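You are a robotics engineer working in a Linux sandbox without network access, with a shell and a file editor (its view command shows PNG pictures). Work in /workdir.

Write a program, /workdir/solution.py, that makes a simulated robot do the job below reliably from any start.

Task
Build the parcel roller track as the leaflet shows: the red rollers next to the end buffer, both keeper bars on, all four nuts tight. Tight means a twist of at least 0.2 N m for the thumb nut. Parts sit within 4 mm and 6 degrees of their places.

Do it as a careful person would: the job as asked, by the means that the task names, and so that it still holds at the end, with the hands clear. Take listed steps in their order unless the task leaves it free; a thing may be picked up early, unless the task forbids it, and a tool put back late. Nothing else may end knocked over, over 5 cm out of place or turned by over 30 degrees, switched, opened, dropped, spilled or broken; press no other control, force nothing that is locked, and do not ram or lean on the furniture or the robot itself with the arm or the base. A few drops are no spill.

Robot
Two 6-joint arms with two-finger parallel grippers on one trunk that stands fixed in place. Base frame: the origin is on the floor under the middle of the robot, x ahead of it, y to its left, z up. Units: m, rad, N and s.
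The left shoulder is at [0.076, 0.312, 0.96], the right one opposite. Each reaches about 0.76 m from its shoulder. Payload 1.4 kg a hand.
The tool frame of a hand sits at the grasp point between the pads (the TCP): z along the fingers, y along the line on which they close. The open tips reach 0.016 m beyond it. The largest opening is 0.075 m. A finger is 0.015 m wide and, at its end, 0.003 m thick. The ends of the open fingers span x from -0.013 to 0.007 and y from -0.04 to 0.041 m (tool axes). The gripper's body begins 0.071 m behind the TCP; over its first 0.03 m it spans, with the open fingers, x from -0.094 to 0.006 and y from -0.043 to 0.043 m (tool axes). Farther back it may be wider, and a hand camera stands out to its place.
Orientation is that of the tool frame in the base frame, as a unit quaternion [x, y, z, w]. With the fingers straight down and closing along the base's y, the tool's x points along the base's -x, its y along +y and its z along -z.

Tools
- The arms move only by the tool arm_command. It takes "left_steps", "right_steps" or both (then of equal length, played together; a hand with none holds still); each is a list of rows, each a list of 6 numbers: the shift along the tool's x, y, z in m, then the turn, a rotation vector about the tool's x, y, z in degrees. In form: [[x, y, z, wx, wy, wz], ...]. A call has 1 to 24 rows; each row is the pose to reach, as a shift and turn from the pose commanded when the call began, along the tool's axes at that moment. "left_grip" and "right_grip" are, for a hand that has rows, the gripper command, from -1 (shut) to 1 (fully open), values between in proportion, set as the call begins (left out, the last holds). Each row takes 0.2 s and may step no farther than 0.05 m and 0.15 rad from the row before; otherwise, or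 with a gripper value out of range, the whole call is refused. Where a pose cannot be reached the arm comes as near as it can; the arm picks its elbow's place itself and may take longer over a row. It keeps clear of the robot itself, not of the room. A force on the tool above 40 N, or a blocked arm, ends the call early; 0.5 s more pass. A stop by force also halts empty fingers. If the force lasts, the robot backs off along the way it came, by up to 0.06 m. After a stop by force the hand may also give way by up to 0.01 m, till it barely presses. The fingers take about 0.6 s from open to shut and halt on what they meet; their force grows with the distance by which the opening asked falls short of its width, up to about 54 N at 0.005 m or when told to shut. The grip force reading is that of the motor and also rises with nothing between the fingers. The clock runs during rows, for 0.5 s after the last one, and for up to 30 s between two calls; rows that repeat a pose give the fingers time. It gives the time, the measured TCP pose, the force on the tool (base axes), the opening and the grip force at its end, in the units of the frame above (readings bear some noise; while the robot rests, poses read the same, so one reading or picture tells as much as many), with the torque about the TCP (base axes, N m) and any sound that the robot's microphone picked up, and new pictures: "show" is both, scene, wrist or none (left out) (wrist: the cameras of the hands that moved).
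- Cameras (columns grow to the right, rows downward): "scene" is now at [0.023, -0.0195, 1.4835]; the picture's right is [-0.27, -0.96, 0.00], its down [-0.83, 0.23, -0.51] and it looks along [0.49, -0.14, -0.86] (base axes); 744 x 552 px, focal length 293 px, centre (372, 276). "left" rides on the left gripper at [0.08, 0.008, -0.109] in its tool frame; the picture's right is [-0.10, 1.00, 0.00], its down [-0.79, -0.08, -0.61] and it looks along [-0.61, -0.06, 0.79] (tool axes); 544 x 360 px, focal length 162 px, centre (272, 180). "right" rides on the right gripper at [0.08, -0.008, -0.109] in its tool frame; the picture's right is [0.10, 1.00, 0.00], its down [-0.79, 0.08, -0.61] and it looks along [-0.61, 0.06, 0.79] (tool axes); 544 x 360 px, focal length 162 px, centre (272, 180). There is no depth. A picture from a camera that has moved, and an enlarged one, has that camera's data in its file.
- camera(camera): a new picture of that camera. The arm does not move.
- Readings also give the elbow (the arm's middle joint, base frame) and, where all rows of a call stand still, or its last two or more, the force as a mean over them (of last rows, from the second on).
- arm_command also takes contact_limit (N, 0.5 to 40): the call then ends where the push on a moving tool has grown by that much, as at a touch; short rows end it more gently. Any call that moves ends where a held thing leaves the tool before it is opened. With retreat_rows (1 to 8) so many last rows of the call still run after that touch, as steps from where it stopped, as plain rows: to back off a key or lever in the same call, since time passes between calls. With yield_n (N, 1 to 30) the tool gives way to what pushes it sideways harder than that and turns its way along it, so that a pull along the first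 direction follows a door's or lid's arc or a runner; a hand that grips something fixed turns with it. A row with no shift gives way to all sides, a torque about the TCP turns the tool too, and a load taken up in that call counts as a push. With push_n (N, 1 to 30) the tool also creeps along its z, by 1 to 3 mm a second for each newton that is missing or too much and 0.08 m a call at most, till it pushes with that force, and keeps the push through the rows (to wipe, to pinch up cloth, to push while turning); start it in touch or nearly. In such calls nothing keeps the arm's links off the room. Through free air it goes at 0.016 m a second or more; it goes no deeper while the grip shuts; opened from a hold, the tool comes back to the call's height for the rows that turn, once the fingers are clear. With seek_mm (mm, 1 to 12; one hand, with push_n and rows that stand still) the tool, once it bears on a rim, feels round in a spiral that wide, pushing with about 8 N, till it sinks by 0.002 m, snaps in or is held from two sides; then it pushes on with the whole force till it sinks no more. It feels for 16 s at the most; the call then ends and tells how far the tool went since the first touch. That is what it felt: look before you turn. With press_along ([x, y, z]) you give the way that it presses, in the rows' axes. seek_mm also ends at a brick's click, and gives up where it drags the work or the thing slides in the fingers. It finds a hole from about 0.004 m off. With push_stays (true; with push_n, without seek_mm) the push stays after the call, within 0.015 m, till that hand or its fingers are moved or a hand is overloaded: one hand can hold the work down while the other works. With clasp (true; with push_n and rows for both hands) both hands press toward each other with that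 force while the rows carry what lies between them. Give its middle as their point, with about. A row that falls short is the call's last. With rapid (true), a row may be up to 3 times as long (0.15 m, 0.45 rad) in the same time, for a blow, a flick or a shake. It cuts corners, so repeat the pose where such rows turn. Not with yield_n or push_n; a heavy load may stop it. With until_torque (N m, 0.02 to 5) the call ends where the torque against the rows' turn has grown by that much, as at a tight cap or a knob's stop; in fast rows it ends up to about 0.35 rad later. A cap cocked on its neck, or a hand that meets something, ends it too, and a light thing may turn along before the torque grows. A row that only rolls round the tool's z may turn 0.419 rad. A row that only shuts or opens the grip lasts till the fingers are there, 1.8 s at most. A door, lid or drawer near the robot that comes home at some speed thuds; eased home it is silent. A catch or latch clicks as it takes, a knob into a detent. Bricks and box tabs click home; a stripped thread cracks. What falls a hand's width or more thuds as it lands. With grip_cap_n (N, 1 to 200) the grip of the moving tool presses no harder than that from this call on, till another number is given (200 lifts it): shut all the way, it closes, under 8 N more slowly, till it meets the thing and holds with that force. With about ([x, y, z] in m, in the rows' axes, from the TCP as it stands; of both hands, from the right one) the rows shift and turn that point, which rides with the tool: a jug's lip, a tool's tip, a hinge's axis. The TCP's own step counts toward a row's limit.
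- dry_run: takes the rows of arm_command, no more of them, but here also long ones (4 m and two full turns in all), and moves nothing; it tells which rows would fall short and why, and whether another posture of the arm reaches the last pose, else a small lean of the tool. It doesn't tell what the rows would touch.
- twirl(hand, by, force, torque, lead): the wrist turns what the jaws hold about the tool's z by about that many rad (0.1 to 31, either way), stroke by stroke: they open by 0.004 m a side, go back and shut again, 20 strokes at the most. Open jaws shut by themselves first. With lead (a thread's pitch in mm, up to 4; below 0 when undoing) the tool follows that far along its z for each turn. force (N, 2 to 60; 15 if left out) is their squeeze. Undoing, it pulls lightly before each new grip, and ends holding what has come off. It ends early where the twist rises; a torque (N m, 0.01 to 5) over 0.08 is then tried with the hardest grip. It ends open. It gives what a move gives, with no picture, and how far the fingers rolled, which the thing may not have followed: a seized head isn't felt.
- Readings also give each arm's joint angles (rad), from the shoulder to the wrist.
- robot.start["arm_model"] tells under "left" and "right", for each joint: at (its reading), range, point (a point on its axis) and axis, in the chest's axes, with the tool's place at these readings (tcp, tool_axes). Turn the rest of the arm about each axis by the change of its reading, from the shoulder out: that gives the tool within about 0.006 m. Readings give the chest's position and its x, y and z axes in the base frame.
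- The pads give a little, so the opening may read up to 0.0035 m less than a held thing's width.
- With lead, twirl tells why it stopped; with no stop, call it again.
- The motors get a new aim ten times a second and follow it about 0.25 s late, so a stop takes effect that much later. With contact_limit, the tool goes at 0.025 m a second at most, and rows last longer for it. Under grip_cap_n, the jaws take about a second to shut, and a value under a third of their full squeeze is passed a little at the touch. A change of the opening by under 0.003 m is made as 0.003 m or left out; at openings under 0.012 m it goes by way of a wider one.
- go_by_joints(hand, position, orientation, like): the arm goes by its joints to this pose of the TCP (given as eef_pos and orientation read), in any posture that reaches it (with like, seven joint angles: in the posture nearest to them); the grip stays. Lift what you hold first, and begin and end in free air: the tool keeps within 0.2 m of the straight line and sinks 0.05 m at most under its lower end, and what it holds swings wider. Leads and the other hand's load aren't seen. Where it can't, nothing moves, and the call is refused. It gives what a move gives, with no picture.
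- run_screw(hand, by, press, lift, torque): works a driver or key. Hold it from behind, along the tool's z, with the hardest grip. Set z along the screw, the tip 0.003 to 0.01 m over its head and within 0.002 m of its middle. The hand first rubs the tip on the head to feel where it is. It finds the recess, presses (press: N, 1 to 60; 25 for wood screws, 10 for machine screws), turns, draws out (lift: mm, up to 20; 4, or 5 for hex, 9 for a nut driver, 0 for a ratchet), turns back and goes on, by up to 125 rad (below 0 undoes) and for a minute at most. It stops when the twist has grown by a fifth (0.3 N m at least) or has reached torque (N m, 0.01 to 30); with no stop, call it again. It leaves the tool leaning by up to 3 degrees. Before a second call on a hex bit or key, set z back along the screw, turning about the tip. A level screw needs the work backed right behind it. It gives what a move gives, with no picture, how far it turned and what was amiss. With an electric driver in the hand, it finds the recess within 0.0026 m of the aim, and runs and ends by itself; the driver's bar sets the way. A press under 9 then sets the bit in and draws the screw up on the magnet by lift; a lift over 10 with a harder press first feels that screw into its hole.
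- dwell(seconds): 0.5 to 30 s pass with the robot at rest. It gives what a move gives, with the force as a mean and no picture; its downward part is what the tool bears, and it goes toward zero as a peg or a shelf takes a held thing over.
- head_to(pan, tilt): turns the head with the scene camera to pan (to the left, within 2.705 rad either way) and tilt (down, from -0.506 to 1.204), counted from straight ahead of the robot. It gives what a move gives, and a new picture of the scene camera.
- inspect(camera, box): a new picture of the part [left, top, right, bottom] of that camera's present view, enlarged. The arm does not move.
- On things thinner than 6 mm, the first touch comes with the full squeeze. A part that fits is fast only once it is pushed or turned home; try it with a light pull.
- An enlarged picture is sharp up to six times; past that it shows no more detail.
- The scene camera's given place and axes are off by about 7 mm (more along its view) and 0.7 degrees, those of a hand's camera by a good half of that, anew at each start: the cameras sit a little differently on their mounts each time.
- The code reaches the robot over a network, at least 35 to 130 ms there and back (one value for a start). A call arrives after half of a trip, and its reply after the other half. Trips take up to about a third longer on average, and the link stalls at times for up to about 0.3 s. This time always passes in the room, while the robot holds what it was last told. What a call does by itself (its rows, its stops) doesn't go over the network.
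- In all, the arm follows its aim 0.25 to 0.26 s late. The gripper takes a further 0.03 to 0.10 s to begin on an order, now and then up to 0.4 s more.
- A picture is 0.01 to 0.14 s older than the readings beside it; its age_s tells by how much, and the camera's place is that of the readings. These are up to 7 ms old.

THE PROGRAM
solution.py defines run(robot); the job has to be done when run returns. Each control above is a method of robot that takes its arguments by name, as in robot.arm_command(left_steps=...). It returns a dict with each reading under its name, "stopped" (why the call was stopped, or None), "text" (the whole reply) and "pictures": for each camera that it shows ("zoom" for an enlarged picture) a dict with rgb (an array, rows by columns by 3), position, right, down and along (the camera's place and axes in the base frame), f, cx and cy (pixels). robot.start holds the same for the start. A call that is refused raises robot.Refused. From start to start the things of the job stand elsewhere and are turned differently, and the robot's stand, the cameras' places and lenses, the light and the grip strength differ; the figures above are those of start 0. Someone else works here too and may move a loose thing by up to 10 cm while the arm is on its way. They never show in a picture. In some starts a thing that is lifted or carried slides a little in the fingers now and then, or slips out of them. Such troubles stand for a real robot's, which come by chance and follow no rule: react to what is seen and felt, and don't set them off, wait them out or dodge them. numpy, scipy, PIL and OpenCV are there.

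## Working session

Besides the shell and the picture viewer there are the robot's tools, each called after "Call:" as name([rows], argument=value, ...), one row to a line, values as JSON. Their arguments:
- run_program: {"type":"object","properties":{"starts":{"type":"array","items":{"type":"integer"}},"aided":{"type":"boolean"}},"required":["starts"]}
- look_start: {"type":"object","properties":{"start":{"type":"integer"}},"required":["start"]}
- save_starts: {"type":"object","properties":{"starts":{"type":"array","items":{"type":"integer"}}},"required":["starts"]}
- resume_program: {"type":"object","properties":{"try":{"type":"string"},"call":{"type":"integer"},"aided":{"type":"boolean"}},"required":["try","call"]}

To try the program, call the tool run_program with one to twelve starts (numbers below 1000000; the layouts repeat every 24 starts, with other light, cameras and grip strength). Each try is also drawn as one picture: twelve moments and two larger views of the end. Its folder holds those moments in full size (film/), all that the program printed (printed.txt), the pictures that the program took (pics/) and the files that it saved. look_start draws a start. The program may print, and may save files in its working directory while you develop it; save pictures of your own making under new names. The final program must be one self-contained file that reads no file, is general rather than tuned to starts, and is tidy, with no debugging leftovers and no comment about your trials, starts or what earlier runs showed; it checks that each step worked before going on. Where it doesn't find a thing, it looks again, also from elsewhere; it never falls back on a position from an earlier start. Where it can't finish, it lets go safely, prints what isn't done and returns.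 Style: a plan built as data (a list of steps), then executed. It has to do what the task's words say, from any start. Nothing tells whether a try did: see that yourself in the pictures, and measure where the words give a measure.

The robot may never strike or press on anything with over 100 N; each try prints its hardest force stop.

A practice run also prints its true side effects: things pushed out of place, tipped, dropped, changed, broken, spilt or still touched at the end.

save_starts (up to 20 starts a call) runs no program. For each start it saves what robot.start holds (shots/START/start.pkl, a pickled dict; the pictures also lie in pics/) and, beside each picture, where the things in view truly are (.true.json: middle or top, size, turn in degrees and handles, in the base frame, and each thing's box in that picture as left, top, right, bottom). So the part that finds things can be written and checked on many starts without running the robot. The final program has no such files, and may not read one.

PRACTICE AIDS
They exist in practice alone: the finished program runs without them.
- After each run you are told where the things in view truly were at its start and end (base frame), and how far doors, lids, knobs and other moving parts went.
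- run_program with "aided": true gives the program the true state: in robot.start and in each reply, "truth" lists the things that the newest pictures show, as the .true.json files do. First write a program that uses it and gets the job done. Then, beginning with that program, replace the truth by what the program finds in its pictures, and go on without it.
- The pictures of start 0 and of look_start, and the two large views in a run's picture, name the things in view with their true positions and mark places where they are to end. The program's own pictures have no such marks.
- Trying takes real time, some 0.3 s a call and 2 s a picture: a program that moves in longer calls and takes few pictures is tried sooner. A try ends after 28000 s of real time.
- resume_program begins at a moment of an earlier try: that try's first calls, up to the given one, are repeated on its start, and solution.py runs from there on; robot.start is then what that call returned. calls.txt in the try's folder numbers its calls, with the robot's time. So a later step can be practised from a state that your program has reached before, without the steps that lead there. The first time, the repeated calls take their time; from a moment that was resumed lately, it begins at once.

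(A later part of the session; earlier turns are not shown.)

```bash
cd /workdir/dev && cat p7_scene.py
```

```text
# ---------------------------------------------------------------- what lies where

def on_frame(x, y, z):
    return pose(np.array([x, y, z]) * MM)


ROLLER_SEATS = [on_frame(x, 0, AXLE_Z) for x in SLOTS]
BAR_SEATS = [on_frame(np.mean(STUDS), y, RAIL_TOP + 8) for y in (-RAIL_Y, RAIL_Y)]
NUT_SEATS = [on_frame(x, y, RAIL_TOP + 16 + 9) for y in (-RAIL_Y, RAIL_Y) for x in STUDS]
BUFFER_SEAT = on_frame(PIN_X, 0, TIE_TOP + 25)
RACK_SEATS = [on_frame(x, 0, RACK_AXLE_Z) for x in RACK_SLOTS]
ROLLERS = ("steel", "red")
KIT = {"frame": 1, "rack": 2, "steel": 6, "red": 2, "bar": 2, "nut": 4, "buffer": 1}
PLAY = {"bar": doubt((0.3, 0.3, 0.1), 0.03), "nut": doubt((0.3, 0.3, 3), (1, 1, 0)), "buffer": doubt((0.5, 0.5, 2), 1),
        **dict.fromkeys(ROLLERS, doubt((0.3, 1.5, 0.2), (0.1, 0, 0.2)))}
STRAYS = [np.r_[side * 0.012 * axis, 0, 0, 0] for axis in (EX, EZ, EY) for side in (1, -1)]     # of a hand
SLIDES = [np.array([x * MM, 0, z * MM, 0, angle * DEG, 0])                                      # between the pads
          for angle in (0, 8, -8) for x, z in ((0, 0), (0, -5), (0, 5), (5, 0), (-5, 0))][1:]
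SPOTS = 0.01 * np.mgrid[20:80, -70:70, :1].transpose(1, 2, 3, 0)[:, :, 0]                      # on the table
COLOURS = {"frame": BLUE, "rack": WOOD, "steel": STEEL, "red": RED, "bar": YELLOW, "nut": BLACK, "buffer": BLACK}


def colour_match(picture, things, thing):
    """How well the picture's colours agree with the thing's, where it should be in sight (0 to 1)."""
    (shape, T), = picture.place([thing])
    outline = np.clip(picture.project(apply(T, shape.points)), 0, picture.size - 1)
    grid = np.stack(np.meshgrid(*np.linspace(outline.min(0), outline.max(0), 45).T), -1).reshape(-1, 2)
    rays = picture.rays(grid)
    depth, colour, _ = cast([(shape, T)], rays)
    hit = np.flatnonzero(np.isfinite(depth))
    hit = hit[depth[hit] < cast(picture.place([t for t in things if t is not thing]), rays[hit])[0]]
    if len(hit) < 10:
        return 0.0
    return likeness(picture.sample(grid[None, hit], 1)[0], picture.green)[np.arange(len(hit)), colour[hit]].mean()


def overlap(a, b):
    inner = apply(inv(b.T) @ a.T, 0.5 * a.shape.points)
    return np.all((inner > b.shape.low) & (inner < b.shape.high), 1).any()


class Scene:
    """The parts on the table, found in the scene camera's picture and followed up in the hands' pictures."""

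    USUAL_HEIGHT = 0.74     # of a workbench: the first guess, which the fit corrects

    def __init__(self, body):
        self.body, self.parts = body, []
        self.table = Thing("table", pose(EZ * self.USUAL_HEIGHT))
        self.eye, self.box, self.space, self.levelled = None, None, None, False

    @property
    def things(self):
        return self.parts + [t for hand in self.body.hands for t in [hand] + hand.fingers]

    @property
    def frame(self):
        return next(iter(self.all("frame")), None)

    def all(self, *kinds):
        return [part for part in self.parts if part.kind in kinds]

    def add(self, parent, kind, local, seat=None):
        self.parts.append(Thing(kind, parent.T @ local, parent))
        self.parts[-1].seat = seat
        return self.parts[-1]

    def remove(self, part):
        self.parts = [other for other in self.parts if part not in other.line]

    def at(self, holder, seat):
        """The part that sits in a seat of the frame or a rack."""
        return next((part for part in self.parts
                     if part.parent is holder and length((part.local[:3, 3] - seat[:3, 3])[:2]) < 6 * MM), None)

    def on_studs(self, bar):
        return any(bar is self.at(self.frame, seat) for seat in BAR_SEATS)

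    def on_level(self, picture, pixels, height):
        """Where the pixels' rays meet the level at that height over the table (x, y)."""
        T = picture.camera.T
        rays = picture.rays(pixels) @ T[:3, :3].T
        return T[:2, 3] + rays[:, :2] * ((self.table.p[2] + height - T[2, 3]) / np.minimum(rays[:, 2], -0.05))[:, None]

    def table_mask(self, picture, like):
        lit = (like[..., TABLE] > 0.6) & (picture.rgb[..., 1] > 0.6 * picture.green[1])
        lit = cv2.morphologyEx(lit.astype(np.uint8), cv2.MORPH_OPEN, np.ones((5, 5), np.uint8))
        outlines = cv2.findContours(lit, cv2.RETR_EXTERNAL, cv2.CHAIN_APPROX_SIMPLE)[0]
        mask = np.zeros(lit.shape, np.uint8)
        if outlines:
            largest = max(map(cv2.contourArea, outlines))
            hull = cv2.convexHull(np.vstack([o for o in outlines if cv2.contourArea(o) > 0.05 * largest]))
            cv2.fillConvexPoly(mask, hull, 1)
        return mask > 0

    def patches(self, picture, mask, height, join):
        """The patches of a mask that no known thing explains, as rectangles on a level: middle, size and yaw."""
        known = np.isfinite(cast(picture.place(self.things), picture.rays(np.c_[columns, rows] + 0.5))[0])
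        mask = mask.astype(np.uint8)
        mask[rows[known], columns[known]] = 0
        mask = cv2.morphologyEx(mask, cv2.MORPH_OPEN, np.ones((3, 3), np.uint8))
        width = 2 * int(join * picture.f / 2) + 1
        count, labels = cv2.connectedComponents(cv2.dilate(mask, np.ones((width, width), np.uint8)))
        points, labels = self.on_level(picture, np.c_[columns, rows] + 0.5, height), labels[rows, columns]
        for label in np.argsort(-np.bincount(labels, minlength=count)):
            if (labels == label).sum() > (0.012 * picture.f) ** 2:
                middle, (a, b), angle = cv2.minAreaRect(points[labels == label].astype(np.float32))
                yield np.array(middle), np.array([max(a, b), min(a, b)]), (angle + 90 * (a < b)) * DEG

    def guesses(self, picture, kind, mask):
        """Poses on the table that the unexplained patches of the kind's colour suggest."""
        shape = SHAPES[kind]
        size = shape.high - shape.low
        rest = 0 if kind == "frame" else -shape.low[2]
        own, join = np.sort(size[:2])[::-1], {"frame": 0.03, "rack": 0.035}.get(kind, 0.002)
        turns = {"frame": (0, np.pi), "rack": (0, np.pi / 2)}.get(kind, (np.pi / 2 * (size[1] > size[0]),))
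        for middle, seen, yaw in self.patches(picture, mask, rest + (shape.high + shape.low)[2] / 2, join):
            within_reach = any(length(middle - hand.chain.base[:2]) < 0.73 for hand in self.body.hands)
            if within_reach and 0.55 * own[0] < seen[0] < 1.3 * own[0] + size[2]:
                spare = seen - own - np.clip(seen - own, 0, size[2])
                options = [(0, -s / 2, s / 2) if abs(s) > 0.015 else (0,) for s in spare]
                yield [flat_pose([*middle, rest], yaw) @ flat_pose([x, y, 0], extra)
                       for x in options[0] for y in options[1] for extra in turns]

    def fill(self, picture, holder, seats, kinds, rises=(0,)):
        """Adds the parts that the picture shows in a holder's empty seats, or that much above them."""
        for seat in seats:
            if not self.at(holder, seat):
                options = [Thing(kind, holder.T @ shifted(seat, EZ * rise), holder) for kind in kinds for rise in rises]
                matches = [colour_match(picture, self.things, option) for option in options]
                if max(matches) > 0.55:
                    best = options[np.argmax(matches)]
                    self.add(holder, best.kind, best.local, seat)

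    def tried(self, picture, kind, local, load):
        """Fits a part from a guess of its pose and its load. Gives its score, and the part with what it truly holds."""
        part = self.add(self.table, kind, local)
        group = [part] + [self.add(part, *item) for item in load]
        doubts = {part: flat_doubt(10, 0 if kind == "nut" else 8)}
        if kind == "frame" and not self.levelled:
            doubts[picture.camera] = doubt((0, 0, 15), 0)
        level = picture.camera.local
        fit([picture], self.things, doubts, (0.025, 0.014, 0.008), group)
        if kind == "rack":
            self.fill(picture, part, RACK_SEATS, ROLLERS)
        elif kind == "frame":
            self.parts = [other for other in self.parts
                          if other.parent is not part or colour_match(picture, self.things, other) > 0.5]
            self.fill(picture, part, BAR_SEATS, ("bar",))
            self.fill(picture, part, ROLLER_SEATS, ROLLERS)
            if all(self.at(part, seat) for seat in BAR_SEATS):
                self.fill(picture, part, NUT_SEATS, ("nut",), (0, 0.006))
                self.fill(picture, part, [BUFFER_SEAT], ("buffer",))
        group = [other for other in self.parts if part in other.line]
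        score = fit([picture], self.things, doubts, (0.006, 0.004), group) * colour_match(picture, self.things, part)
        self.remove(part)
        level, picture.camera.local = picture.camera.local, level
        return score, group, level

    def find_all(self, picture):
        """Finds anew all that is not in a hand. What the frame was known to hold is checked and kept."""
        load = [(part.kind, part.local, part.seat) for part in self.parts if part.parent is self.frame]
        earlier = [part for part in self.parts if part.parent is self.table]
        self.parts = [part for part in self.parts if part.parent in self.body.hands]
        like = likeness(cv2.GaussianBlur(picture.rgb, (0, 0), 0.8), picture.green)
        inside = self.table_mask(picture, like)
        for kind in ("frame", "rack", "bar", "buffer", "nut", "red", "steel"):
            mask = (like[..., COLOURS[kind]] > 0.5) & inside
            while len(self.all(kind)) < KIT[kind]:
                guesses = list(self.guesses(picture, kind, mask))[:8]
                guesses += [[part.local] for part in earlier if part.kind == kind]
                found = [max((self.tried(picture, kind, T, load * (kind == "frame")) for T in options),
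                             key=lambda trial: trial[0]) for options in guesses]
                count = len(self.all(kind))
                for score, group, level in sorted(found, key=lambda trial: -trial[0]):
                    others = self.all(kind)
                    if score > 0.4 and len(others) < KIT[kind] and not any(overlap(group[0], other) for other in others):
                        self.parts += group
                        picture.camera.local = level
                if len(self.all(kind)) == count:
                    break
        doubts = {part: flat_doubt(3, 0 if part.kind == "nut" else 2) for part in self.parts if part.parent is self.table}
        if self.frame and not self.levelled:
            doubts.update({self.table: doubt((0, 0, 3), 0), picture.camera: doubt(7, 0.5)})
            self.levelled = True
        if doubts:
            fit([picture], self.things, doubts, (0.008, 0.005, 0.004))
        self.map_table(picture, inside, like[..., TABLE] > 0.4)

    def aim_head(self, pan):
        """Turns the head to the table, and picks the part of its view round the blue frame."""
        shot = self.body.call("head_to", pan=pan, tilt=0.98)["pictures"]["scene"]
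        self.eye, self.levelled = Thing("camera", told_pose(shot)), False
        picture = self.body.developed("scene", shot, self.eye)
        like = likeness(cv2.GaussianBlur(picture.rgb, (0, 0), 0.8), picture.green)
        self.parts, self.box = [], None
        mask = (like[..., BLUE] > 0.5) & self.table_mask(picture, like)
        for middle, size, _ in self.patches(picture, mask, 0.03, 0.03):
            if size[0] > 0.3:
                corners = [[*middle + (x, y), self.table.p[2]] for x in (-0.26, 0.3) for y in (-0.56, 0.56)]
                pixels = picture.project(apply(inv(self.eye.T), corners))
                half = picture.size / 2 * min(1, (np.ptp(pixels, axis=0) / picture.size).max())
                centre = np.clip((pixels.min(0) + pixels.max(0)) / 2, half, picture.size - half)
                self.box = np.r_[centre - half, centre + half]
                return

    def survey(self):
        if self.eye is None:
            self.aim_head(0.0)
        self.find_all(self.body.picture("scene", self.eye, self.box))

    def map_table(self, picture, inside, green):
        """Notes for each spot how far the table round it is free of all but the known parts."""
        points = apply(inv(self.eye.T) @ self.table.T, SPOTS)
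        grid = picture.project(points).astype(np.float32)
        inside, green = (cv2.remap(mask.astype(np.uint8), grid, None, cv2.INTER_NEAREST) for mask in (inside, green))
        known = np.isfinite(cast(picture.place(self.parts), unit(points).reshape(-1, 3))[0]).reshape(inside.shape)
        bare = inside & (green | cv2.dilate(known.astype(np.uint8), np.ones((3, 3), np.uint8)))
        self.space = 0.01 * cv2.distanceTransform(np.pad(bare, 1), cv2.DIST_L2, 5)[1:-1, 1:-1] - 0.005

    def room_at(self, points):
        """How far the table is free round each of the points."""
        cells = np.round((points - SPOTS[0, 0])[:, :2] / 0.01).astype(int)
        room = self.space[tuple(np.clip(cells, 0, np.array(self.space.shape) - 1).T)]
        for part in self.parts:
            if part.parent is self.table:
                own = apply(inv(part.T), points * (1, 1, 0) + EZ * (self.table.p[2] + 0.01))
                room = np.minimum(room, np.maximum(part.shape.low - own, own - part.shape.high).max(1))
        return room

    def missing(self):
        return [kind for kind in KIT if kind != "rack" and len(self.all(kind)) < KIT[kind]]

    def close_up(self, hand, picture, point):
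        """An enlarged picture of a hand's camera, round a point."""
        centre, half = picture.project(apply(inv(hand.camera.T), point)), picture.size / 9
        centre = np.clip(centre, half, picture.size - half)
        return self.body.picture(hand.side, hand.camera, np.r_[centre - half, centre + half])

    def calibrate(self, hand, picture):
        """Finds where the camera truly sits on the hand, from the outlines of the fingers."""
        things, before = [hand] + hand.fingers, hand.camera.local
        fit([picture], things, {hand.camera: doubt((3, 3, 6), 0)}, (0.1, 0.07, 0.04, 0.02), hand.fingers)
        pictures = [picture, self.close_up(hand, picture, hand.p)]
        share = fit(pictures, things, {hand.camera: doubt((3, 3, 6), 0.1)}, (0.02, 0.012, 0.006), hand.fingers)
        hand.calibrated = share > 0.6
        if not hand.calibrated:
            hand.camera.local = before

    def search(self, pictures, doubts, wanted, movers, slack, steps, wide=False):
        """Fits from where things should be; if that does not convince, more widely and with the movers nudged."""
        before, best = {thing: thing.local for thing in doubts}, None
        for attempt, step in enumerate([np.zeros(6), np.zeros(6), *steps][wide:], wide):
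            for thing in doubts:
                thing.local = nudged(before[thing], step * (thing in movers))
            share = fit(pictures, self.things, doubts, slack if attempt else slack[2:], wanted)
            agreed = best and all(length((thing.local - best[1][thing])[:3, 3]) < 2 * MM for thing in movers)
            if not best or share > best[0]:
                best = share, {thing: thing.local for thing in doubts}
            if share > (0.5 if agreed else 0.72):
                break
        for thing, local in best[1].items():
            thing.local = local

    def doubt_about(self, part):
        """How far a part may be from where it is thought to be, on what carries it."""
        spin = part.kind != "nut"
        if part.parent is self.table:
            return flat_doubt(2, spin)
        if part.grips:
            across = np.square(next(iter(part.grips.values()))[:3, 1])
            return doubt(4 - 2 * across, (3 + 2 * across) * (1, part.kind not in ROLLERS, spin))
        return doubt((4, 2, 2), (1, 0.5, 0.5)) if part.seat is None else PLAY[part.kind]

    def look(self, hands, zoom_on=None):
        """Fits the hands, what they hold and the parts near them to new pictures of the hands' cameras."""
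        pictures = [self.body.picture(hand.side, hand.camera) for hand in hands]
        for hand, picture in zip(hands, pictures):
            if not hand.calibrated and hand.opening > 0.02 and not any(hand in part.grips for part in self.parts):
                self.calibrate(hand, picture)
        held = [part for part in self.parts if part.grips]
        for part in held:
            part.follow()
        for part in self.parts:
            if part.seat is not None:
                part.local = nudged(part.seat, gap(part.seat, part.local) * (PLAY[part.kind] * (1, 1, 1, 0, 0, 0) > MM))
        near = [part for part in self.parts
                if any(part.shape.distance(apply(inv(part.T), [hand.p]))[0] < 0.22 for hand in hands)]
        doubts = {hand: hand.unsure() for hand in hands} | {part: self.doubt_about(part) for part in near}
        self.search(pictures, {thing: d for thing, d in doubts.items() if thing not in held},
                    [part for part in near if part not in held], hands, (0.14, 0.09, 0.05, 0.025, 0.012), STRAYS,
                    any(doubts[hand][3:].max() > 1.5 * DEG for hand in hands))
        if zoom_on is not None:
            pictures += [self.close_up(hand, picture, hand.p if hands[1:] else zoom_on.p)
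                         for hand, picture in zip(hands, pictures)]
        for part in held:
            part.follow()
            self.search(pictures, {part: doubts[part]}, [part], [part], (0.07, 0.04, 0.025, 0.012),
                        SLIDES[:4] if part.kind == "bar" else SLIDES)
        fit(pictures, self.things, doubts, (0.012,) if zoom_on is None else (0.012, 0.006), near)
        for hand in hands:
            hand.learn()
        for part in held:
            part.hold(part.grips)
```

```bash
cd /workdir/dev && cat p8_moves.py
```

```text
# ---------------------------------------------------------------- moves among the parts

EMPTY = 0.008       # an opening that none of the parts leaves


class Trouble(Exception):
    """A step did not go as planned."""


def unstopped(reason):
    if reason:
        raise Trouble(f"a move was {reason}")


def way_out(T):
    """The steepest way up in which the pads slide along what is between them."""
    return unit(EZ - T[:3, 1] * T[2, 1])


class Worker:
    """Reaching, taking and letting go, each checked by the readings or a picture."""

    CARRY = 0.115       # height of the TCP over the table on the way

    def __init__(self, robot):
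        self.body = Body(robot)
        self.scene = Scene(self.body)
        self.hands = self.body.hands

    def held(self, hand):
        return next((part for part in self.scene.parts if hand in part.grips), None)

    def nearest_hand(self, point):
        return min(self.hands, key=lambda hand: length(hand.chain.base - point))

    def lifted(self, T, height=CARRY):
        return shifted(T, EZ * max(0.0, self.scene.table.p[2] + height - T[2, 3]))

    def aloft(self, hand, T):
        """T raised until the hand and its load pass over all the parts."""
        part = self.held(hand)
        hang = T[2, 3] - apply(T @ inv(part.grips[hand]), part.shape.points)[:, 2].min() if part else 0
        return self.lifted(T, max(self.CARRY, self.CARRY - 0.023 + hang))

    def clearance(self, T, opening, but=()):
        """How far a hand at T stays from the table and the parts."""
        skin = apply(T, hand_skin(opening))
        berth = np.r_[np.zeros(len(skin) - len(GRIPPER_SKIN)), np.full(len(GRIPPER_SKIN), 6 * MM)]
        room = (skin[:, 2] - berth).min() - self.scene.table.p[2]
        for part in self.scene.parts:
            if part not in but and not part.grips:
                points = apply(inv(part.T), skin)
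                near = np.all((points > part.shape.low - 0.012) & (points < part.shape.high + 0.012), 1)
                room = min(room, (part.shape.distance(points[near]) - berth[near]).min(initial=1))
        return room

    def ease(self, hand, T, opening, but=()):
        """How easy it is to work at T: 0 with room all round, less as reach or clearance get tight, or None."""
        reach = min(hand.room(T), hand.room(self.lifted(T)) + 0.004)
        clear = self.clearance(T, opening, but) if reach > 0.006 else 0
        if clear < 0.5 * MM:
            return None
        return 4 * min(0, reach / 0.03 - 1) + 4 * min(0, clear / (4 * MM) - 1)

    def move(self, ways, **options):
        """Takes the hands through lists of true poses."""
        unstopped(self.body.move({hand: [hand.reading_for(T) for T in way] for hand, way in ways.items()}, **options))

    def travel(self, goals, **options):
        """Up, across and down to the goals. Hands that have none get out of the way first."""
        self.park([hand for hand in self.hands if hand not in goals])
        self.move({hand: [self.aloft(hand, hand.T), self.aloft(hand, T), T] for hand, T in goals.items()}, **options)
        for hand in goals:
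            if not hand.aim_known or length(gap(hand.aim, hand.read)[:3]) > 0.012:
                hand.aim, hand.aim_known = hand.read, True

    def park(self, hands):
        homes = {hand: pose((0.25, 0.47 * hand.outward, self.scene.table.p[2] + 0.25),
                            tool_turn(0.5 * hand.outward, 0.2)) for hand in hands}
        homes = {hand: T for hand, T in homes.items() if length(gap(hand.T, T) * (1, 1, 1, 0.1, 0.1, 0.1)) > 0.04}
        if homes:
            self.move({hand: [self.lifted(hand.T), self.lifted(shifted(hand.T, -0.04 * EX), 0.15), T]
                       for hand, T in homes.items()}, speed=0.22)

    def step_to(self, goals, speed=0.05, **options):
        """Moves the aims by what the hands lack to their goals."""
        ways = {hand: [nudged(hand.aim, gap(hand.read, hand.reading_for(T)))] for hand, T in goals.items()}
        unstopped(self.body.move(ways, speed=speed, **options))

    def settle(self, goals, within, tries=4):
        """Corrects until the hands are at their goals, within the given shifts and turns in the base's axes."""
        for _ in range(tries):
            off = {hand: T for hand, T in goals.items() if np.any(np.abs(gap(hand.T, T)) > within)}
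            if not off:
                return True
            self.step_to(off)
        return False

    def grip(self, hands, opening):
        self.body.play({hand: [hand.aim] for hand in hands}, opening=opening)

    def see(self, hands, *parts, zoom_on=None):
        """Looks with the hands' cameras, and makes sure that the parts are where they were thought to be."""
        self.scene.look(hands, zoom_on)
        for part in parts:
            witnesses = [part] + [bar for bar in self.scene.all("bar") if bar.parent is part and bar.sought > 50]
            if any(hand.opening < EMPTY for hand in part.grips):
                raise Trouble(f"the {part.kind} has slipped out of the fingers")
            if part.shape and max(witness.share for witness in witnesses) < (0.35 if part.grips else 0.5):
                raise Trouble(f"the {part.kind} is not where it was ({part.seen} of {part.sought} edge points)")

    def take(self, part, grasps, opening, width, hover, askew=0.0):
        """Takes a part; grasps gives each hand's pose in the part's axes. Askew, it may stay that much wider."""
        hands = list(grasps)

        def goals(back=0.0):
            return {hand: shifted(part.T @ G, back * way_out(part.T @ G)) for hand, G in grasps.items()}

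        if not all(hand.calibrated for hand in hands):
            self.travel({hand: self.lifted(T) for hand, T in goals(hover).items()}, opening=opening)
            self.see(hands, part)
            self.move({hand: [T] for hand, T in goals(hover).items()})
        else:
            self.travel(goals(hover), opening=opening)
        self.see(hands, part)
        self.settle(goals(hover), doubt((2, 2, 6), 1.5), 2)
        self.step_to(goals())
        self.settle(goals(), doubt((2.5, 2.5, 2), 1.5), 2)
        if any(length(hand.p - T[:3, 3]) > 6 * MM for hand, T in goals().items()):
            raise Trouble(f"the fingers do not get down round the {part.kind}")
        self.grip(hands, 0)
        if any(not width - 5 * MM < hand.opening < width + askew + 3 * MM for hand in hands):
            raise Trouble(f"the fingers did not shut on the {part.kind}")
        part.origin, part.seat = (part.parent, part.local), None
        part.put(part.T, hands[0])
        part.hold(hands)
        for hand, G in part.grips.items():
            G[:3, 3] += G[:3, 1] * (G[:3, 1] @ (grasps[hand] - G)[:3, 3])
        part.follow()

    def goals(self, part, holder, seat, height):
        """The hands' poses that have the part which they grip at a height over its seat."""
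        return {hand: shifted(holder.T @ seat @ G, EZ * height) for hand, G in part.grips.items()}

    def bring_over(self, part, holder, seat, height):
        hands = list(part.grips)
        self.move({hand: [shifted(hand.T, 0.03 * EZ)] for hand in hands}, speed=0.08)
        self.travel(self.goals(part, holder, seat, height))
        self.see(hands, part, holder)

    def misses(self, part, seat):
        """How far the hands are from holding the part in its seat on the frame: sideways and upward."""
        misses = np.array([hand.p - T[:3, 3] for hand, T in self.goals(part, self.scene.frame, seat, 0.0).items()])
        return np.linalg.norm(misses[:, :2], axis=1).max(), misses[:, 2].max()

    def onto_pins(self, part, seat, depth):
        """Lowers a part until its holes have caught the studs or pins, whose tips it meets that high over its seat.

        A single camera is least sure along its line of sight, so later tries aim a little nearer and farther.
        """
        frame, hands = self.scene.frame, list(part.grips)

        def lower(height):
            self.step_to(self.goals(part, frame, aim, depth + height))
            return self.misses(part, aim)

        self.bring_over(part, frame, seat, depth + 0.016)
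        sight = unit(hands[0].camera.T[:3, 2] * (1, 1, 0)) @ frame.T[:3, :3] * (len(hands) == 1)
        for attempt, aside in enumerate((0, 0, 0, 2, -2, 0, 3.5, -3.5, 0, 0)):
            aim = shifted(seat, sight * aside * MM)
            lower(0.008)
            self.see(hands, part, frame, zoom_on=part)
            if lower(0.003)[0] < (1.5 + attempt / 4) * MM:
                sunk = depth - lower(-0.008)[1]
                if sunk > 0.0055 or sunk > 0.001 and depth - lower(-0.009)[1] > 0.0055:
                    part.origin = None
                    return
            self.move({hand: [T] for hand, T in self.goals(part, frame, aim, depth + 0.02).items()}, speed=0.05)
        raise Trouble(f"the {part.kind} does not go onto its pins")

    def slide_down(self, part, seat):
        """Works a part down its pins, level and with a shake. Where it catches, it is eased up and shaken wider."""
        hands, rows = list(part.grips), np.arange(1, 25)
        shake = np.c_[11 * np.sin(rows * 2 * np.pi / 5), 9 * np.sin(rows * 2 * np.pi / 8), 0 * rows] * MM
        shake *= np.minimum(1, (24 - rows) / 4)[:, None]
        height, caught = self.misses(part, seat)[1], False
        for _ in range(14):
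            sink, width = (0.008, 1.0) if caught else (0.012, 0.4)
            goals = self.goals(part, self.scene.frame, seat, max(-0.003, height - sink))
            steps = {hand: gap(hand.read, hand.reading_for(T)) for hand, T in goals.items()}
            unstopped(self.body.play({hand: [shifted(nudged(hand.aim, step * min(1, k / 14)), width * v)
                                             for k, v in zip(rows, shake)] for hand, step in steps.items()}))
            before, height = height, self.misses(part, seat)[1]
            if height < 0.003:
                return
            caught = height > 0.012 or before - height < 0.003
            if before - height < 0.003:
                self.move({hand: [shifted(hand.T, 0.004 * EZ)] for hand in hands}, speed=0.05)
                height = self.misses(part, seat)[1]
        raise Trouble(f"the {part.kind} sticks on its pins")

    def set_down(self, part, holder, place):
        """Lays a part on the table, on the rollers or into a roller's slot."""
        self.bring_over(part, holder, place, 0.028)
        self.settle(self.goals(part, holder, place, 0.028), doubt((2, 2, 8), 1), 2)
        self.step_to(self.goals(part, holder, place, 0.012))
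        self.settle(self.goals(part, holder, place, 0.012), doubt((1.5, 1, 3), 0.6), 3)
        self.step_to(self.goals(part, holder, place, -0.003))
        self.let_go(part, holder, place)

    def let_go(self, part, holder, place=None, back=0.04):
        """Opens the fingers and draws them back. The part is then at the place, or else where they held it."""
        hands = list(part.grips)
        part.follow()
        part.put(part.T if place is None else holder.T @ place, holder)
        part.hold([])
        self.grip(hands, hands[0].last_open)
        self.withdraw(hands, back)

    def withdraw(self, hands, back):
        self.move({hand: [shifted(hand.T, back * way_out(hand.T))] for hand in hands}, speed=0.08)

    def free_place(self, part, allowed=lambda spot: True):
        """The nearest free place on the table where the hands can stand the part that they hold."""
        scene = self.scene
        spots = apply(scene.table.T, SPOTS[::2, ::2].reshape(-1, 3))
        spots = sorted(spots[scene.room_at(spots) > 0.035], key=lambda spot: length(spot - part.p))
        for spot, eighth in product(filter(allowed, spots), (0, 1, -1, 2, -2, 3, -3, 4)):
            place = flat_pose([*spot[:2], -part.shape.low[2]], yaw_of(part.T) + eighth * np.pi / 4)
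            if scene.room_at(apply(place, part.shape.points[::10])).min() > 0.02:
                eases = [self.ease(hand, T, hand.last_open) for hand, T in self.goals(part, scene.table, place, 0.0).items()]
                if None not in eases and min(eases) > -0.5:
                    return place
        raise Trouble(f"there is no free place for the {part.kind}")

    def put_back(self, part):
        """Lays a part where it came from, or on a free place if that is out of reach."""
        holder, place = part.origin
        if any(hand.room(T) < 0.006 for hand, T in self.goals(part, holder, place, 0.028).items()):
            holder, place = self.scene.table, self.free_place(part)
        self.set_down(part, holder, place)

    def lower_to_touch(self, hands):
        for hand in hands:
            lowest = self.scene.table.p[2] + 0.02
            self.body.move({hand: [shifted(hand.read, EZ * min(0.0, lowest - hand.p[2]))]}, contact_limit=8)

    def free_hands(self):
        """Puts down what the hands still hold, and opens and lifts them."""
        for part in [part for part in self.scene.parts if part.grips]:
            holding = [hand for hand in part.grips if hand.opening > EMPTY]
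            try:
                if len(holding) == len(part.grips):
                    self.put_back(part) if part.origin else self.let_go(part, self.scene.frame)
            except Trouble as trouble:
                print(f"  while putting the {part.kind} down: {trouble}")
            if part.grips:
                self.lower_to_touch([hand for hand in part.grips if hand.opening > EMPTY])
                self.grip(list(part.grips), holding[0].last_open if holding else Hand.WIDEST / 2)
                self.scene.remove(part)
        for hand in self.hands:
            if hand.p[2] < self.scene.table.p[2] + self.CARRY - 0.01 or hand.opening < EMPTY:
                self.grip([hand], hand.last_open)
                self.withdraw([hand], 0.04)
```

```bash
cd /workdir/dev && cat p9_job.py pa_run.py
```

```text
# ---------------------------------------------------------------- the steps of the job

ROLLER_WIDTH, ROLLER_OPENING = 0.0282, 0.039
BAR_WIDTH, BAR_OPENING = 0.016, 0.027
NUT_WIDTH, NUT_OPENING = 0.0266, 0.04
BUFFER_WIDTH, BUFFER_OPENING = 0.022, 0.04
PITCH = 0.001
TWIST = 0.42        # N m beyond the arm's own friction: twice what the leaflet asks
BAR_LEANS = (0, 10, 20, 25, 30, 35)
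BUFFER_LEANS = (0, 10, -10, 20, -20)
BUFFER_SEATS = [BUFFER_SEAT @ flat_pose((0, 0, 0), yaw) for yaw in (0, np.pi)]


def bar_grasp(hand, T, lean):
    """The grasp by the hole on the hand's side of a bar that lies at T, with the camera beyond the bar's end."""
    end = hand.outward * np.sign(T[1, 0])
    return pose(np.array([end * (BAR_HOLE + lean / 8), 0, 12]) * MM, tool_turn(np.pi * (end > 0), lean * DEG))


def nut_grasp(p, yaw, lean):
    """The hand's pose round an upright nut whose middle is at p."""
    return flat_pose(p, yaw) @ pose(np.array([-lean / 6, 0, 13.5]) * MM, tool_turn(0, lean * DEG))


def buffer_grasp(side, tip, lean, along):
    """A grasp across the buffer's thickness with the fingers tipped towards its +x, and the opening that it needs."""
    if tip < 0:
        G, opening = buffer_grasp(side, -tip, lean, along)
        return flat_pose((0, 0, 0), np.pi) @ G, opening
    tilt, gap_mm = turn(-EY * tip * DEG), 9
    cos, _, sin = across = tilt @ EX
    R = tilt @ tool_turn(side * np.pi / 2, lean * DEG)
    lowest = -20 + (gap_mm + 3) * sin + 6 * abs(np.sin(lean * DEG))
    near_tip = np.array([-11, along, max(lowest, 25 - (30 + 22 * sin) / cos)])
    width = ((11, 0, 25) - near_tip) @ across
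    return pose((near_tip + across * width / 2 - 16 * R[:, 2]) * MM, R), (width + 2 * gap_mm) * MM


def one_of(parts, name):
    if not parts:
        raise Trouble(f"no loose {name} is in sight")
    return parts[0]


def standing_out(part, seat):
    """How far the part's highest corner is above where it is with the part in its seat."""
    corners = np.array(list(product(*zip(part.shape.low, part.shape.high))))
    return apply(part.local, corners)[:, 2].max() - apply(seat, corners)[:, 2].max()


class Job(Worker):
    """The steps. Each starts from what the scene shows, so it can be tried again, and does nothing if it is done."""

    def __init__(self, robot):
        super().__init__(robot)
        self.tight = set()

    def find_parts(self):
        self.park(self.hands)
        self.scene.survey()
        if not self.scene.frame:
            raise Trouble("the frame is not in sight")

    def check(self):
        self.find_parts()
        scene = self.scene
        kinds = ["steel"] * 6 + ["red"] * 2 + ["bar"] * 2 + ["nut"] * 4 + ["buffer"]
        parts = [scene.at(scene.frame, seat) for seat in ROLLER_SEATS + BAR_SEATS + NUT_SEATS + [BUFFER_SEAT]]
        wrong = [kind for kind, part in zip(kinds, parts) if not part or part.kind != kind]
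        if wrong:
            raise Trouble(f"not seen in place: {', '.join(wrong)}")

    def roller_move(self, hand, roller, holder, seat, start=None):
        """The easiest way for a hand to move a roller into a seat: (ease, grasp, seat as turned for it), or None."""
        start = roller.T if start is None else start
        toward = np.sign(start[:3, 1] @ (hand.chain.base - start[:3, 3]))
        target = holder.T @ seat
        target = target @ flat_pose((0, 0, 0), np.pi * (np.sign(target[:3, 1] @ (hand.chain.base - target[:3, 3])) != toward))
        best = None
        for offset in (0, 15, 30):
            for lean in (20, 10, 0, 30, 37):
                base = -abs(lean - 15) / 25 - offset / 20
                if best and base <= best[0]:
                    continue
                G = pose(np.array([0, toward * offset, 6]) * MM, tool_turn(-toward * np.pi / 2, lean * DEG))
                ends = [self.easiest_spin(hand, T, G, roller) for T in (start, target)]
                if all(ends) and (not best or base + ends[0][0] + ends[1][0] > best[0]):
                    best = base + ends[0][0] + ends[1][0], ends[0][1] @ G, inv(holder.T) @ target @ ends[1][1] @ inv(ends[0][1])
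        return best

    def easiest_spin(self, hand, T, G, roller):
        """A roller may be held from any side: the easiest turn of the grasp G about its axis."""
        best = None
        for angle in (0, 10, -10, 20, -20, 30, -30):
            if not best or -abs(angle) / 15 > best[0]:
                spin = pose(R=turn(EY * angle * DEG))
                ease = self.ease(hand, T @ spin @ G, ROLLER_OPENING, [roller])
                if ease is not None and (not best or ease - abs(angle) / 15 > best[0]):
                    best = ease - abs(angle) / 15, spin
        return best

    def carry_roller(self, hand, roller, holder, seat, move):
        _, grasp, turned_seat = move
        self.take(roller, {hand: grasp}, ROLLER_OPENING, ROLLER_WIDTH, 0.035)
        self.set_down(roller, holder, turned_seat)
        roller.local = roller.seat = seat
        self.see([hand], roller)

    def deliver(self, rollers, holder, seat):
        """Brings one of the rollers into a seat, by way of a free slot of the frame if one hand cannot do it."""
        scene = self.scene
        for group in rollers:
            options = [(move, hand, roller) for roller in group for hand in self.hands
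                       if (move := self.roller_move(hand, roller, holder, seat))]
            if options:
                move, hand, roller = max(options, key=lambda option: option[0][0])
                return self.carry_roller(hand, roller, holder, seat, move)
        options = []
        for roller in [roller for group in rollers for roller in group]:
            for stop in (stop for stop in ROLLER_SEATS if stop is not seat and not scene.at(scene.frame, stop)):
                for first, second in (self.hands, self.hands[::-1]):
                    there = self.roller_move(first, roller, scene.frame, stop)
                    onward = there and self.roller_move(second, roller, holder, seat, scene.frame.T @ stop)
                    if onward:
                        options.append((there[0] + onward[0], first, roller, stop, there))
        if not options:
            raise Trouble("no hand reaches both a roller and its slot")
        ease, hand, roller, stop, move = max(options, key=lambda option: option[0])
        self.carry_roller(hand, roller, scene.frame, stop, move)
        self.deliver([[roller]], holder, seat)

    def spare(self, kind):
        """The rollers of a kind that are not yet in a slot of their own: those at the buffer's end, and the others."""
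        frame = self.scene.frame
        placed = [self.scene.at(frame, seat) for seat in (ROLLER_SEATS[6:] if kind == "red" else ROLLER_SEATS[:6])]
        loose = [roller for roller in self.scene.all(kind) if roller not in placed]
        return [[roller for roller in loose if ((inv(frame.T) @ roller.T)[0, 3] > 0.1) == end] for end in (True, False)]

    def roller(self, kind, slot):
        frame, seat = self.scene.frame, ROLLER_SEATS[slot]
        if not self.scene.at(frame, seat):
            self.deliver(self.spare(kind), frame, seat)

    def gather_reds(self):
        """Moves the red rollers to the rack at the buffer's end, while there are slots free to hand them over in."""
        scene = self.scene
        rack = max(scene.all("rack"), key=lambda rack: (inv(scene.frame.T) @ rack.T)[0, 3])
        for roller in self.spare("red")[1]:
            self.deliver([[roller]], rack, next(seat for seat in RACK_SEATS if not scene.at(rack, seat)))

    def bar_seats(self):
        """The seats of the bars: on the near rail and on the far one."""
        return sorted(BAR_SEATS, key=lambda seat: (self.scene.frame.T @ seat)[0, 3])

    def loose_bars(self):
        """The bars that are not on their studs: the one next to the frame first, one on the rollers last."""
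        frame = self.scene.frame
        loose = [bar for bar in self.scene.all("bar") if not self.scene.on_studs(bar)]
        return sorted(loose, key=lambda bar: (bar.parent is frame, length(bar.p - frame.p)))

    def bar_hold(self, bar, place, tip):
        """The easiest hold by a bar's holes, with the hands tipped about its length, that also serves at the place.

        Gives (ease, the tip as a pose, grasps, opening), or None.
        """
        roll = pose(R=turn(EX * tip * DEG))
        opening = BAR_OPENING + BAR_WIDTH * abs(np.sin(tip * DEG))
        total, grasps = -abs(tip) / 4, {}
        for hand in self.hands:
            options = []
            for lean in BAR_LEANS:
                G = bar_grasp(hand, bar.T, lean)
                eases = [self.ease(hand, bar.T @ roll @ G, opening, [bar]), self.ease(hand, place @ G, BAR_OPENING, [bar])]
                if None not in eases:
                    options.append((sum(eases) - abs(lean - 20) / 30, roll @ G))
            if not options:
                return None
            ease, grasps[hand] = max(options, key=lambda option: option[0])
            total += ease
        return total, roll, grasps, opening

    def take_bar(self, bar, seat):
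        """Takes a bar in both hands. Gives the seat, turned end for end if the bar lies the other way round."""
        frame = self.scene.frame
        seat = seat @ flat_pose((0, 0, 0), np.pi * (bar.T[:3, 0] @ frame.T[:3, 0] < 0))
        tips = (0,) if self.scene.on_studs(bar) else (0, 8, -8, 16, -16, 24, -24)
        holds = [hold for tip in tips if (hold := self.bar_hold(bar, frame.T @ seat, tip))]
        if not holds:
            raise Trouble("the hands do not reach a keeper bar or its place")
        _, roll, grasps, opening = max(holds, key=lambda hold: hold[0])
        self.take(bar, grasps, opening, BAR_WIDTH, 0.03, askew=opening - BAR_OPENING)
        bar.put(bar.T @ roll)       # the pads turn it square to themselves
        bar.hold(self.hands)
        for hand in self.hands:
            hand.last_open = BAR_OPENING
        return seat

    def pull_needed(self):
        """How far the frame has to come towards the robot for the hands to work at its far rail."""
        place = self.scene.frame.T @ self.bar_seats()[1] @ pose(EZ * 0.035)
        for pull in np.arange(0, 0.2, 0.005):
            T = shifted(place, -pull * EX)
            if all(max(hand.room(T @ bar_grasp(hand, T, lean)) for lean in BAR_LEANS) > 0.02 for hand in self.hands):
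                return pull
        raise Trouble("the frame's far rail cannot be brought within reach")

    def clear_front(self):
        """Moves what lies where the frame has to be pulled: the second bar onto the rollers, nuts to the side."""
        scene, frame, pull = self.scene, self.scene.frame, self.pull_needed()
        near, far = self.bar_seats()

        def berth(points):
            points = np.concatenate([points + (step, 0, 0.01) for step in np.linspace(0, pull, 12)])
            return frame.shape.distance(apply(inv(frame.T), points)).min() if pull else np.inf

        for bar in self.loose_bars()[not scene.at(frame, near):]:
            if bar.parent is scene.table and berth(apply(bar.T, bar.shape.points)) < 0.036:
                seat = self.take_bar(bar, on_frame(np.mean(STUDS), 25 * np.sign(near[1, 3]), AXLE_Z + 14.1 + 8))
                self.set_down(bar, frame, seat)
                self.see(self.hands, bar)
        for nut in self.loose_nuts():
            if berth(nut.p[None]) < 0.032:
                hand = self.nearest_hand(nut.p)
                self.take_nut(hand, (10, 20, 30), [nut])
                self.set_down(nut, scene.table, self.free_place(nut, lambda spot: berth(spot[None]) > 0.045))
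                self.see([hand], nut)

    def bar(self, which):
        frame, seat = self.scene.frame, self.bar_seats()[which == "far"]
        bar = self.scene.at(frame, seat)
        if bar and bar.seat is not None:
            return
        if bar:
            seat = self.take_bar(bar, seat)
            bar.origin = None
        else:
            bar = one_of(self.loose_bars(), "keeper bar")
            seat = self.take_bar(bar, seat)
            self.onto_pins(bar, seat, (STUD_TOP - RAIL_TOP) * MM)
        self.slide_down(bar, seat)
        self.let_go(bar, frame, seat)
        self.see(self.hands, bar)
        if standing_out(bar, seat) > 2.5 * MM:
            raise Trouble("a keeper bar is not down on its rail")
        bar.seat = seat

    def pull_frame(self):
        """Draws the frame nearer by the bar on its near studs, until the far studs are within reach."""
        frame, pull = self.scene.frame, self.pull_needed()
        if pull > 0.005 and not self.scene.at(frame, self.bar_seats()[1]):
            bar = self.scene.at(frame, self.bar_seats()[0])
            seat = self.take_bar(bar, self.bar_seats()[0])
            goals, bar.origin = self.goals(bar, frame, seat, 0.0), None
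            for _ in range(25):
                left = {hand: (hand.p - T[:3, 3])[0] + pull + 0.003 for hand, T in goals.items()}
                if max(left.values()) < 0.004:
                    break
                ahead = max(0.0, np.mean(list(left.values())) - 0.015)
                self.step_to({hand: shifted(T, (ahead - pull - 0.003) * EX) for hand, T in goals.items()}, speed=0.04)
            self.body.move({hand: [hand.read] for hand in self.hands}, speed=0.05)
            bar.follow()
            moved = bar.T @ inv(seat)
            frame.put(flat_pose([*moved[:2, 3], frame.p[2]], yaw_of(moved)))
            self.let_go(bar, frame, seat)
            bar.seat = seat
            self.see(self.hands, frame, bar)

    def stroke_range(self, hand, place, lean):
        """The longest run of yaws in which a hand can work at a nut's place: its lowest and its highest."""
        yaws = np.arange(-150, 151, 5) * DEG
        ok = [min(hand.room(nut_grasp(place + EZ * rise, yaw, lean)) for rise in (0, 0.03)) > 0.014 for yaw in yaws]
        runs = np.flatnonzero(np.diff(np.r_[0, ok, 0])).reshape(-1, 2)
        return yaws[max(runs, key=np.ptp) - (0, 1)] if len(runs) else np.zeros(2)

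    def nut_work(self, seat):
        """The hand for a nut's seat, its lean, and the yaws at which its strokes begin and end."""
        place = (self.scene.frame.T @ seat)[:3, 3]
        hand = self.nearest_hand(place)
        ranges = {lean: self.stroke_range(hand, place, lean) for lean in (10, 20, 30, 35)}
        lean = max(ranges, key=lambda lean: min(np.ptp(ranges[lean]), 190 * DEG) - lean * DEG / 2)
        half = min(np.ptp(ranges[lean]), 180 * DEG) / 2
        if half < 15 * DEG:
            raise Trouble("a stud is out of reach")
        return hand, lean, ranges[lean].mean() + half, ranges[lean].mean() - half

    def loose_nuts(self):
        return [nut for nut in self.scene.all("nut") if nut.parent is self.scene.table]

    def take_nut(self, hand, leans, nuts):
        options = []
        for nut, lean, yaw in product(nuts, leans, np.arange(-135, 136, 15) * DEG):
            T = nut_grasp(nut.p, yaw, lean)
            ease = self.ease(hand, T, NUT_OPENING, [nut])
            if ease is not None:
                options.append((ease - abs(yaw) / 2 - 5 * length(nut.p - hand.chain.base), nut, T))
        if not options:
            raise Trouble(f"the {hand.side} hand reaches no nut")
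        ease, nut, T = max(options, key=lambda option: option[0])
        self.take(nut, {hand: inv(nut.T) @ T}, NUT_OPENING, NUT_WIDTH, 0.03)
        return nut

    def nut(self, index):
        frame, seat = self.scene.frame, NUT_SEATS[index]
        nut = self.scene.at(frame, seat)
        if nut and index in self.tight:
            return
        self.tight.discard(index)
        hand, lean, begin, end = self.nut_work(seat)
        if nut:
            self.travel({hand: nut_grasp(nut.p + 0.03 * EZ, begin, lean)}, opening=NUT_OPENING)
        else:
            nut = self.take_nut(hand, [lean], self.loose_nuts())
            spin = begin - yaw_of(frame.T @ seat @ nut.grips[hand] @ pose(R=DOWN))
            self.onto_pins(nut, seat @ flat_pose((0, 0, 0), spin), (STUD_TOP - RAIL_TOP - 16) * MM)
            self.let_go(nut, frame, back=0.002)
            nut.local, nut.seat = shifted(seat, EZ * (nut.local - seat)[2, 3]), seat
        self.screw_down(hand, nut, seat, lean, begin, end)
        self.tight.add(index)
        self.withdraw([hand], 0.035)

    def screw_down(self, hand, nut, seat, lean, begin, end):
        """Turns a nut stroke by stroke until it sits on the bar and stands a firm twist."""
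        def arc(first, last, rise=0.0):
            yaws = np.linspace(first, last, int(abs(last - first) / 0.27) + 2)[1:]
            return [hand.reading_for(nut_grasp(nut.p + rise * EZ, yaw, lean)) for yaw in yaws]

        def yaw():
            return yaw_of(hand.T @ pose(R=DOWN))

        def height():
            return (nut.local - seat)[2, 3]

        free, turned, snug = [0.1], 0.0, False
        for stroke in range(80):
            if stroke < 2 or stroke % 4 == 0 or snug:
                self.see([hand], nut, zoom_on=nut if snug else None)
            self.settle({hand: nut_grasp(nut.p, begin, lean)}, doubt((2.5, 2.5, 1.5), 2), 3)
            start = hand.aim
            self.grip([hand], 0)
            if abs(hand.opening - NUT_WIDTH) > 0.004:
                raise Trouble("the fingers did not shut on the nut")
            tight = snug and self.twist(hand, nut, np.median(free) + TWIST)
            snug = not tight and bool(self.body.move({hand: arc(yaw(), end, -0.001)}, until_torque=0.2))
            free += [] if snug else [hand.torque[2]]
            self.grip([hand], NUT_OPENING)
            if tight:
                return
            turned += begin - yaw()
            sunk = np.clip(PITCH * (begin - yaw()) / (2 * np.pi), 0, max(height(), 0))
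            nut.local = shifted(nut.local, -sunk * EZ)
            if turned > 2 * np.pi * 10:
                break
            if stroke < 1:
                self.see([hand], nut)
            self.body.move({hand: arc(yaw(), begin, 0.002)[:-1] + [shifted(start, -sunk * EZ)]})
        raise Trouble("a nut does not get tight")

    def twist(self, hand, nut, torque):
        """Turns a nut on in small steps. Tells whether the twist reached that torque."""
        for _ in range(7):
            centre = apply(hand.aim @ inv(hand.T), nut.p)
            self.body.play({hand: [pose(centre, turn(-EZ * 5 * DEG)) @ pose(-centre) @ hand.aim]})
            if hand.torque[2] > torque:
                return True
        return False

    def buffer_hold(self, buffer, leans, to_seat):
        """The easiest way to take the standing buffer: (ease, hand, grasp, opening, tip), or None."""
        best = None
        for tip, lean, along, side, hand in product(range(0, 60, 4), leans, (0, -15, 15), (-1, 1), self.hands):
            base = -tip / 8 - abs(lean) / 12 - abs(along) / 25
            if best and base <= best[0]:
                continue
            tip *= np.sign(buffer.T[:3, 0] @ (buffer.p - hand.chain.base))
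            G, opening = buffer_grasp(side, tip, lean, along)
            T, upright = buffer.T @ G, pose(R=turn(EY * tip * DEG)) @ G
            ease = self.ease(hand, T, opening, [buffer])
            if ease is None or self.ease(hand, shifted(T, 0.05 * way_out(T)), opening) is None:
                continue
            if to_seat:
                ends = [self.ease(hand, self.scene.frame.T @ seat @ upright, BUFFER_OPENING, [buffer]) for seat in BUFFER_SEATS]
                ease += max((end for end in ends if end is not None), default=-np.inf)
            if base + ease > (best[0] if best else -np.inf):
                best = base + ease, hand, G, opening, tip
        return best

    def take_buffer(self, buffer, hold):
        """Takes the buffer, with the fingers tipped as far as the reach needs. The pads then turn it towards their plane."""
        if not hold:
            raise Trouble("no hand reaches the end buffer")
        _, hand, G, opening, tip = hold
        self.take(buffer, {hand: G}, opening, BUFFER_WIDTH, 0.05, askew=opening - BUFFER_OPENING)
        way = np.sign(tip) or 1
        rest = way * np.clip((hand.opening + 0.001 - BUFFER_WIDTH) / 0.02, 0, abs(tip) * DEG)
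        edge, across = np.array([11 * way, 0, 25]) * MM, way * turn(-EY * tip * DEG) @ EX
        onto_pad = across * (hand.opening / 2 - across @ (edge - buffer.grips[hand][:3, 3]))
        buffer.put(buffer.T @ pose(edge + onto_pad, turn(EY * (rest - tip * DEG))) @ pose(-edge))
        buffer.hold([hand])
        hand.last_open = BUFFER_OPENING
        self.withdraw([hand], 0.05)
        self.see([hand], buffer, zoom_on=buffer)
        return hand

    def fetch_buffer(self, buffer):
        """Takes the buffer in a grip that suits its pins. If it stands too far off for that, brings it nearer first."""
        hold = self.buffer_hold(buffer, BUFFER_LEANS, True)
        if not hold:
            hand = self.take_buffer(buffer, self.buffer_hold(buffer, (*BUFFER_LEANS, 35, -35, 50), False))
            base = self.nearest_hand((self.scene.frame.T @ BUFFER_SEAT)[:3, 3]).chain.base
            place = self.free_place(buffer, lambda spot: length((spot - base)[:2]) < 0.48)
            self.set_down(buffer, self.scene.table, place)
            self.see([hand], buffer)
            hold = self.buffer_hold(buffer, BUFFER_LEANS, True)
        return self.take_buffer(buffer, hold)

    def buffer(self):
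        frame = self.scene.frame
        if not self.scene.at(frame, BUFFER_SEAT):
            buffer = one_of(self.scene.all("buffer"), "end buffer")
            hand = self.fetch_buffer(buffer)
            seat = max(BUFFER_SEATS, key=lambda seat: hand.room(frame.T @ seat @ buffer.grips[hand]))
            self.onto_pins(buffer, seat, (PIN_TOP - TIE_TOP) * MM)
            self.slide_down(buffer, seat)
            self.let_go(buffer, frame, seat, 0.045)
            self.see([hand], buffer, zoom_on=buffer)


# ---------------------------------------------------------------- the plan

PLAN = [
    ("find the parts", Job.find_parts),
    ("steel roller into slot 6", Job.roller, "steel", 5),
    ("red rollers to the buffer's end", Job.gather_reds),
    *[(f"steel roller into slot {slot + 1}", Job.roller, "steel", slot) for slot in (3, 4, 2, 1, 0)],
    *[(f"red roller into slot {slot + 1}", Job.roller, "red", slot) for slot in (6, 7)],
    ("clear the table before the frame", Job.clear_front),
    ("near keeper bar", Job.bar, "near"),
    ("draw the frame within reach", Job.pull_frame),
    ("far keeper bar", Job.bar, "far"),
    *[(f"thumb nut {index + 1} on and tight", Job.nut, index) for index in range(4)],
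    ("end buffer", Job.buffer),
    ("check the track", Job.check),
]
TRIES = 5


def carry_out(job, name, step, *arguments):
    """Tries a step, after trouble again with free hands and a new survey. Tells whether it is done."""
    for attempt in range(TRIES):
        try:
            if attempt:
                job.free_hands()
                job.find_parts()
            step(job, *arguments)
            return True
        except (Trouble, job.body.robot.Refused) as trouble:
            print(f"{name}: {trouble}")
    return False


def work(job):
    for number, entry in enumerate(PLAN):
        if not carry_out(job, *entry):
            job.free_hands()
            job.park(job.hands)
            print("Not done:", "; ".join(name for name, *_ in PLAN[number:]))
            return
    print("The track is built.")


def run(robot):
    work(Job(robot))
```

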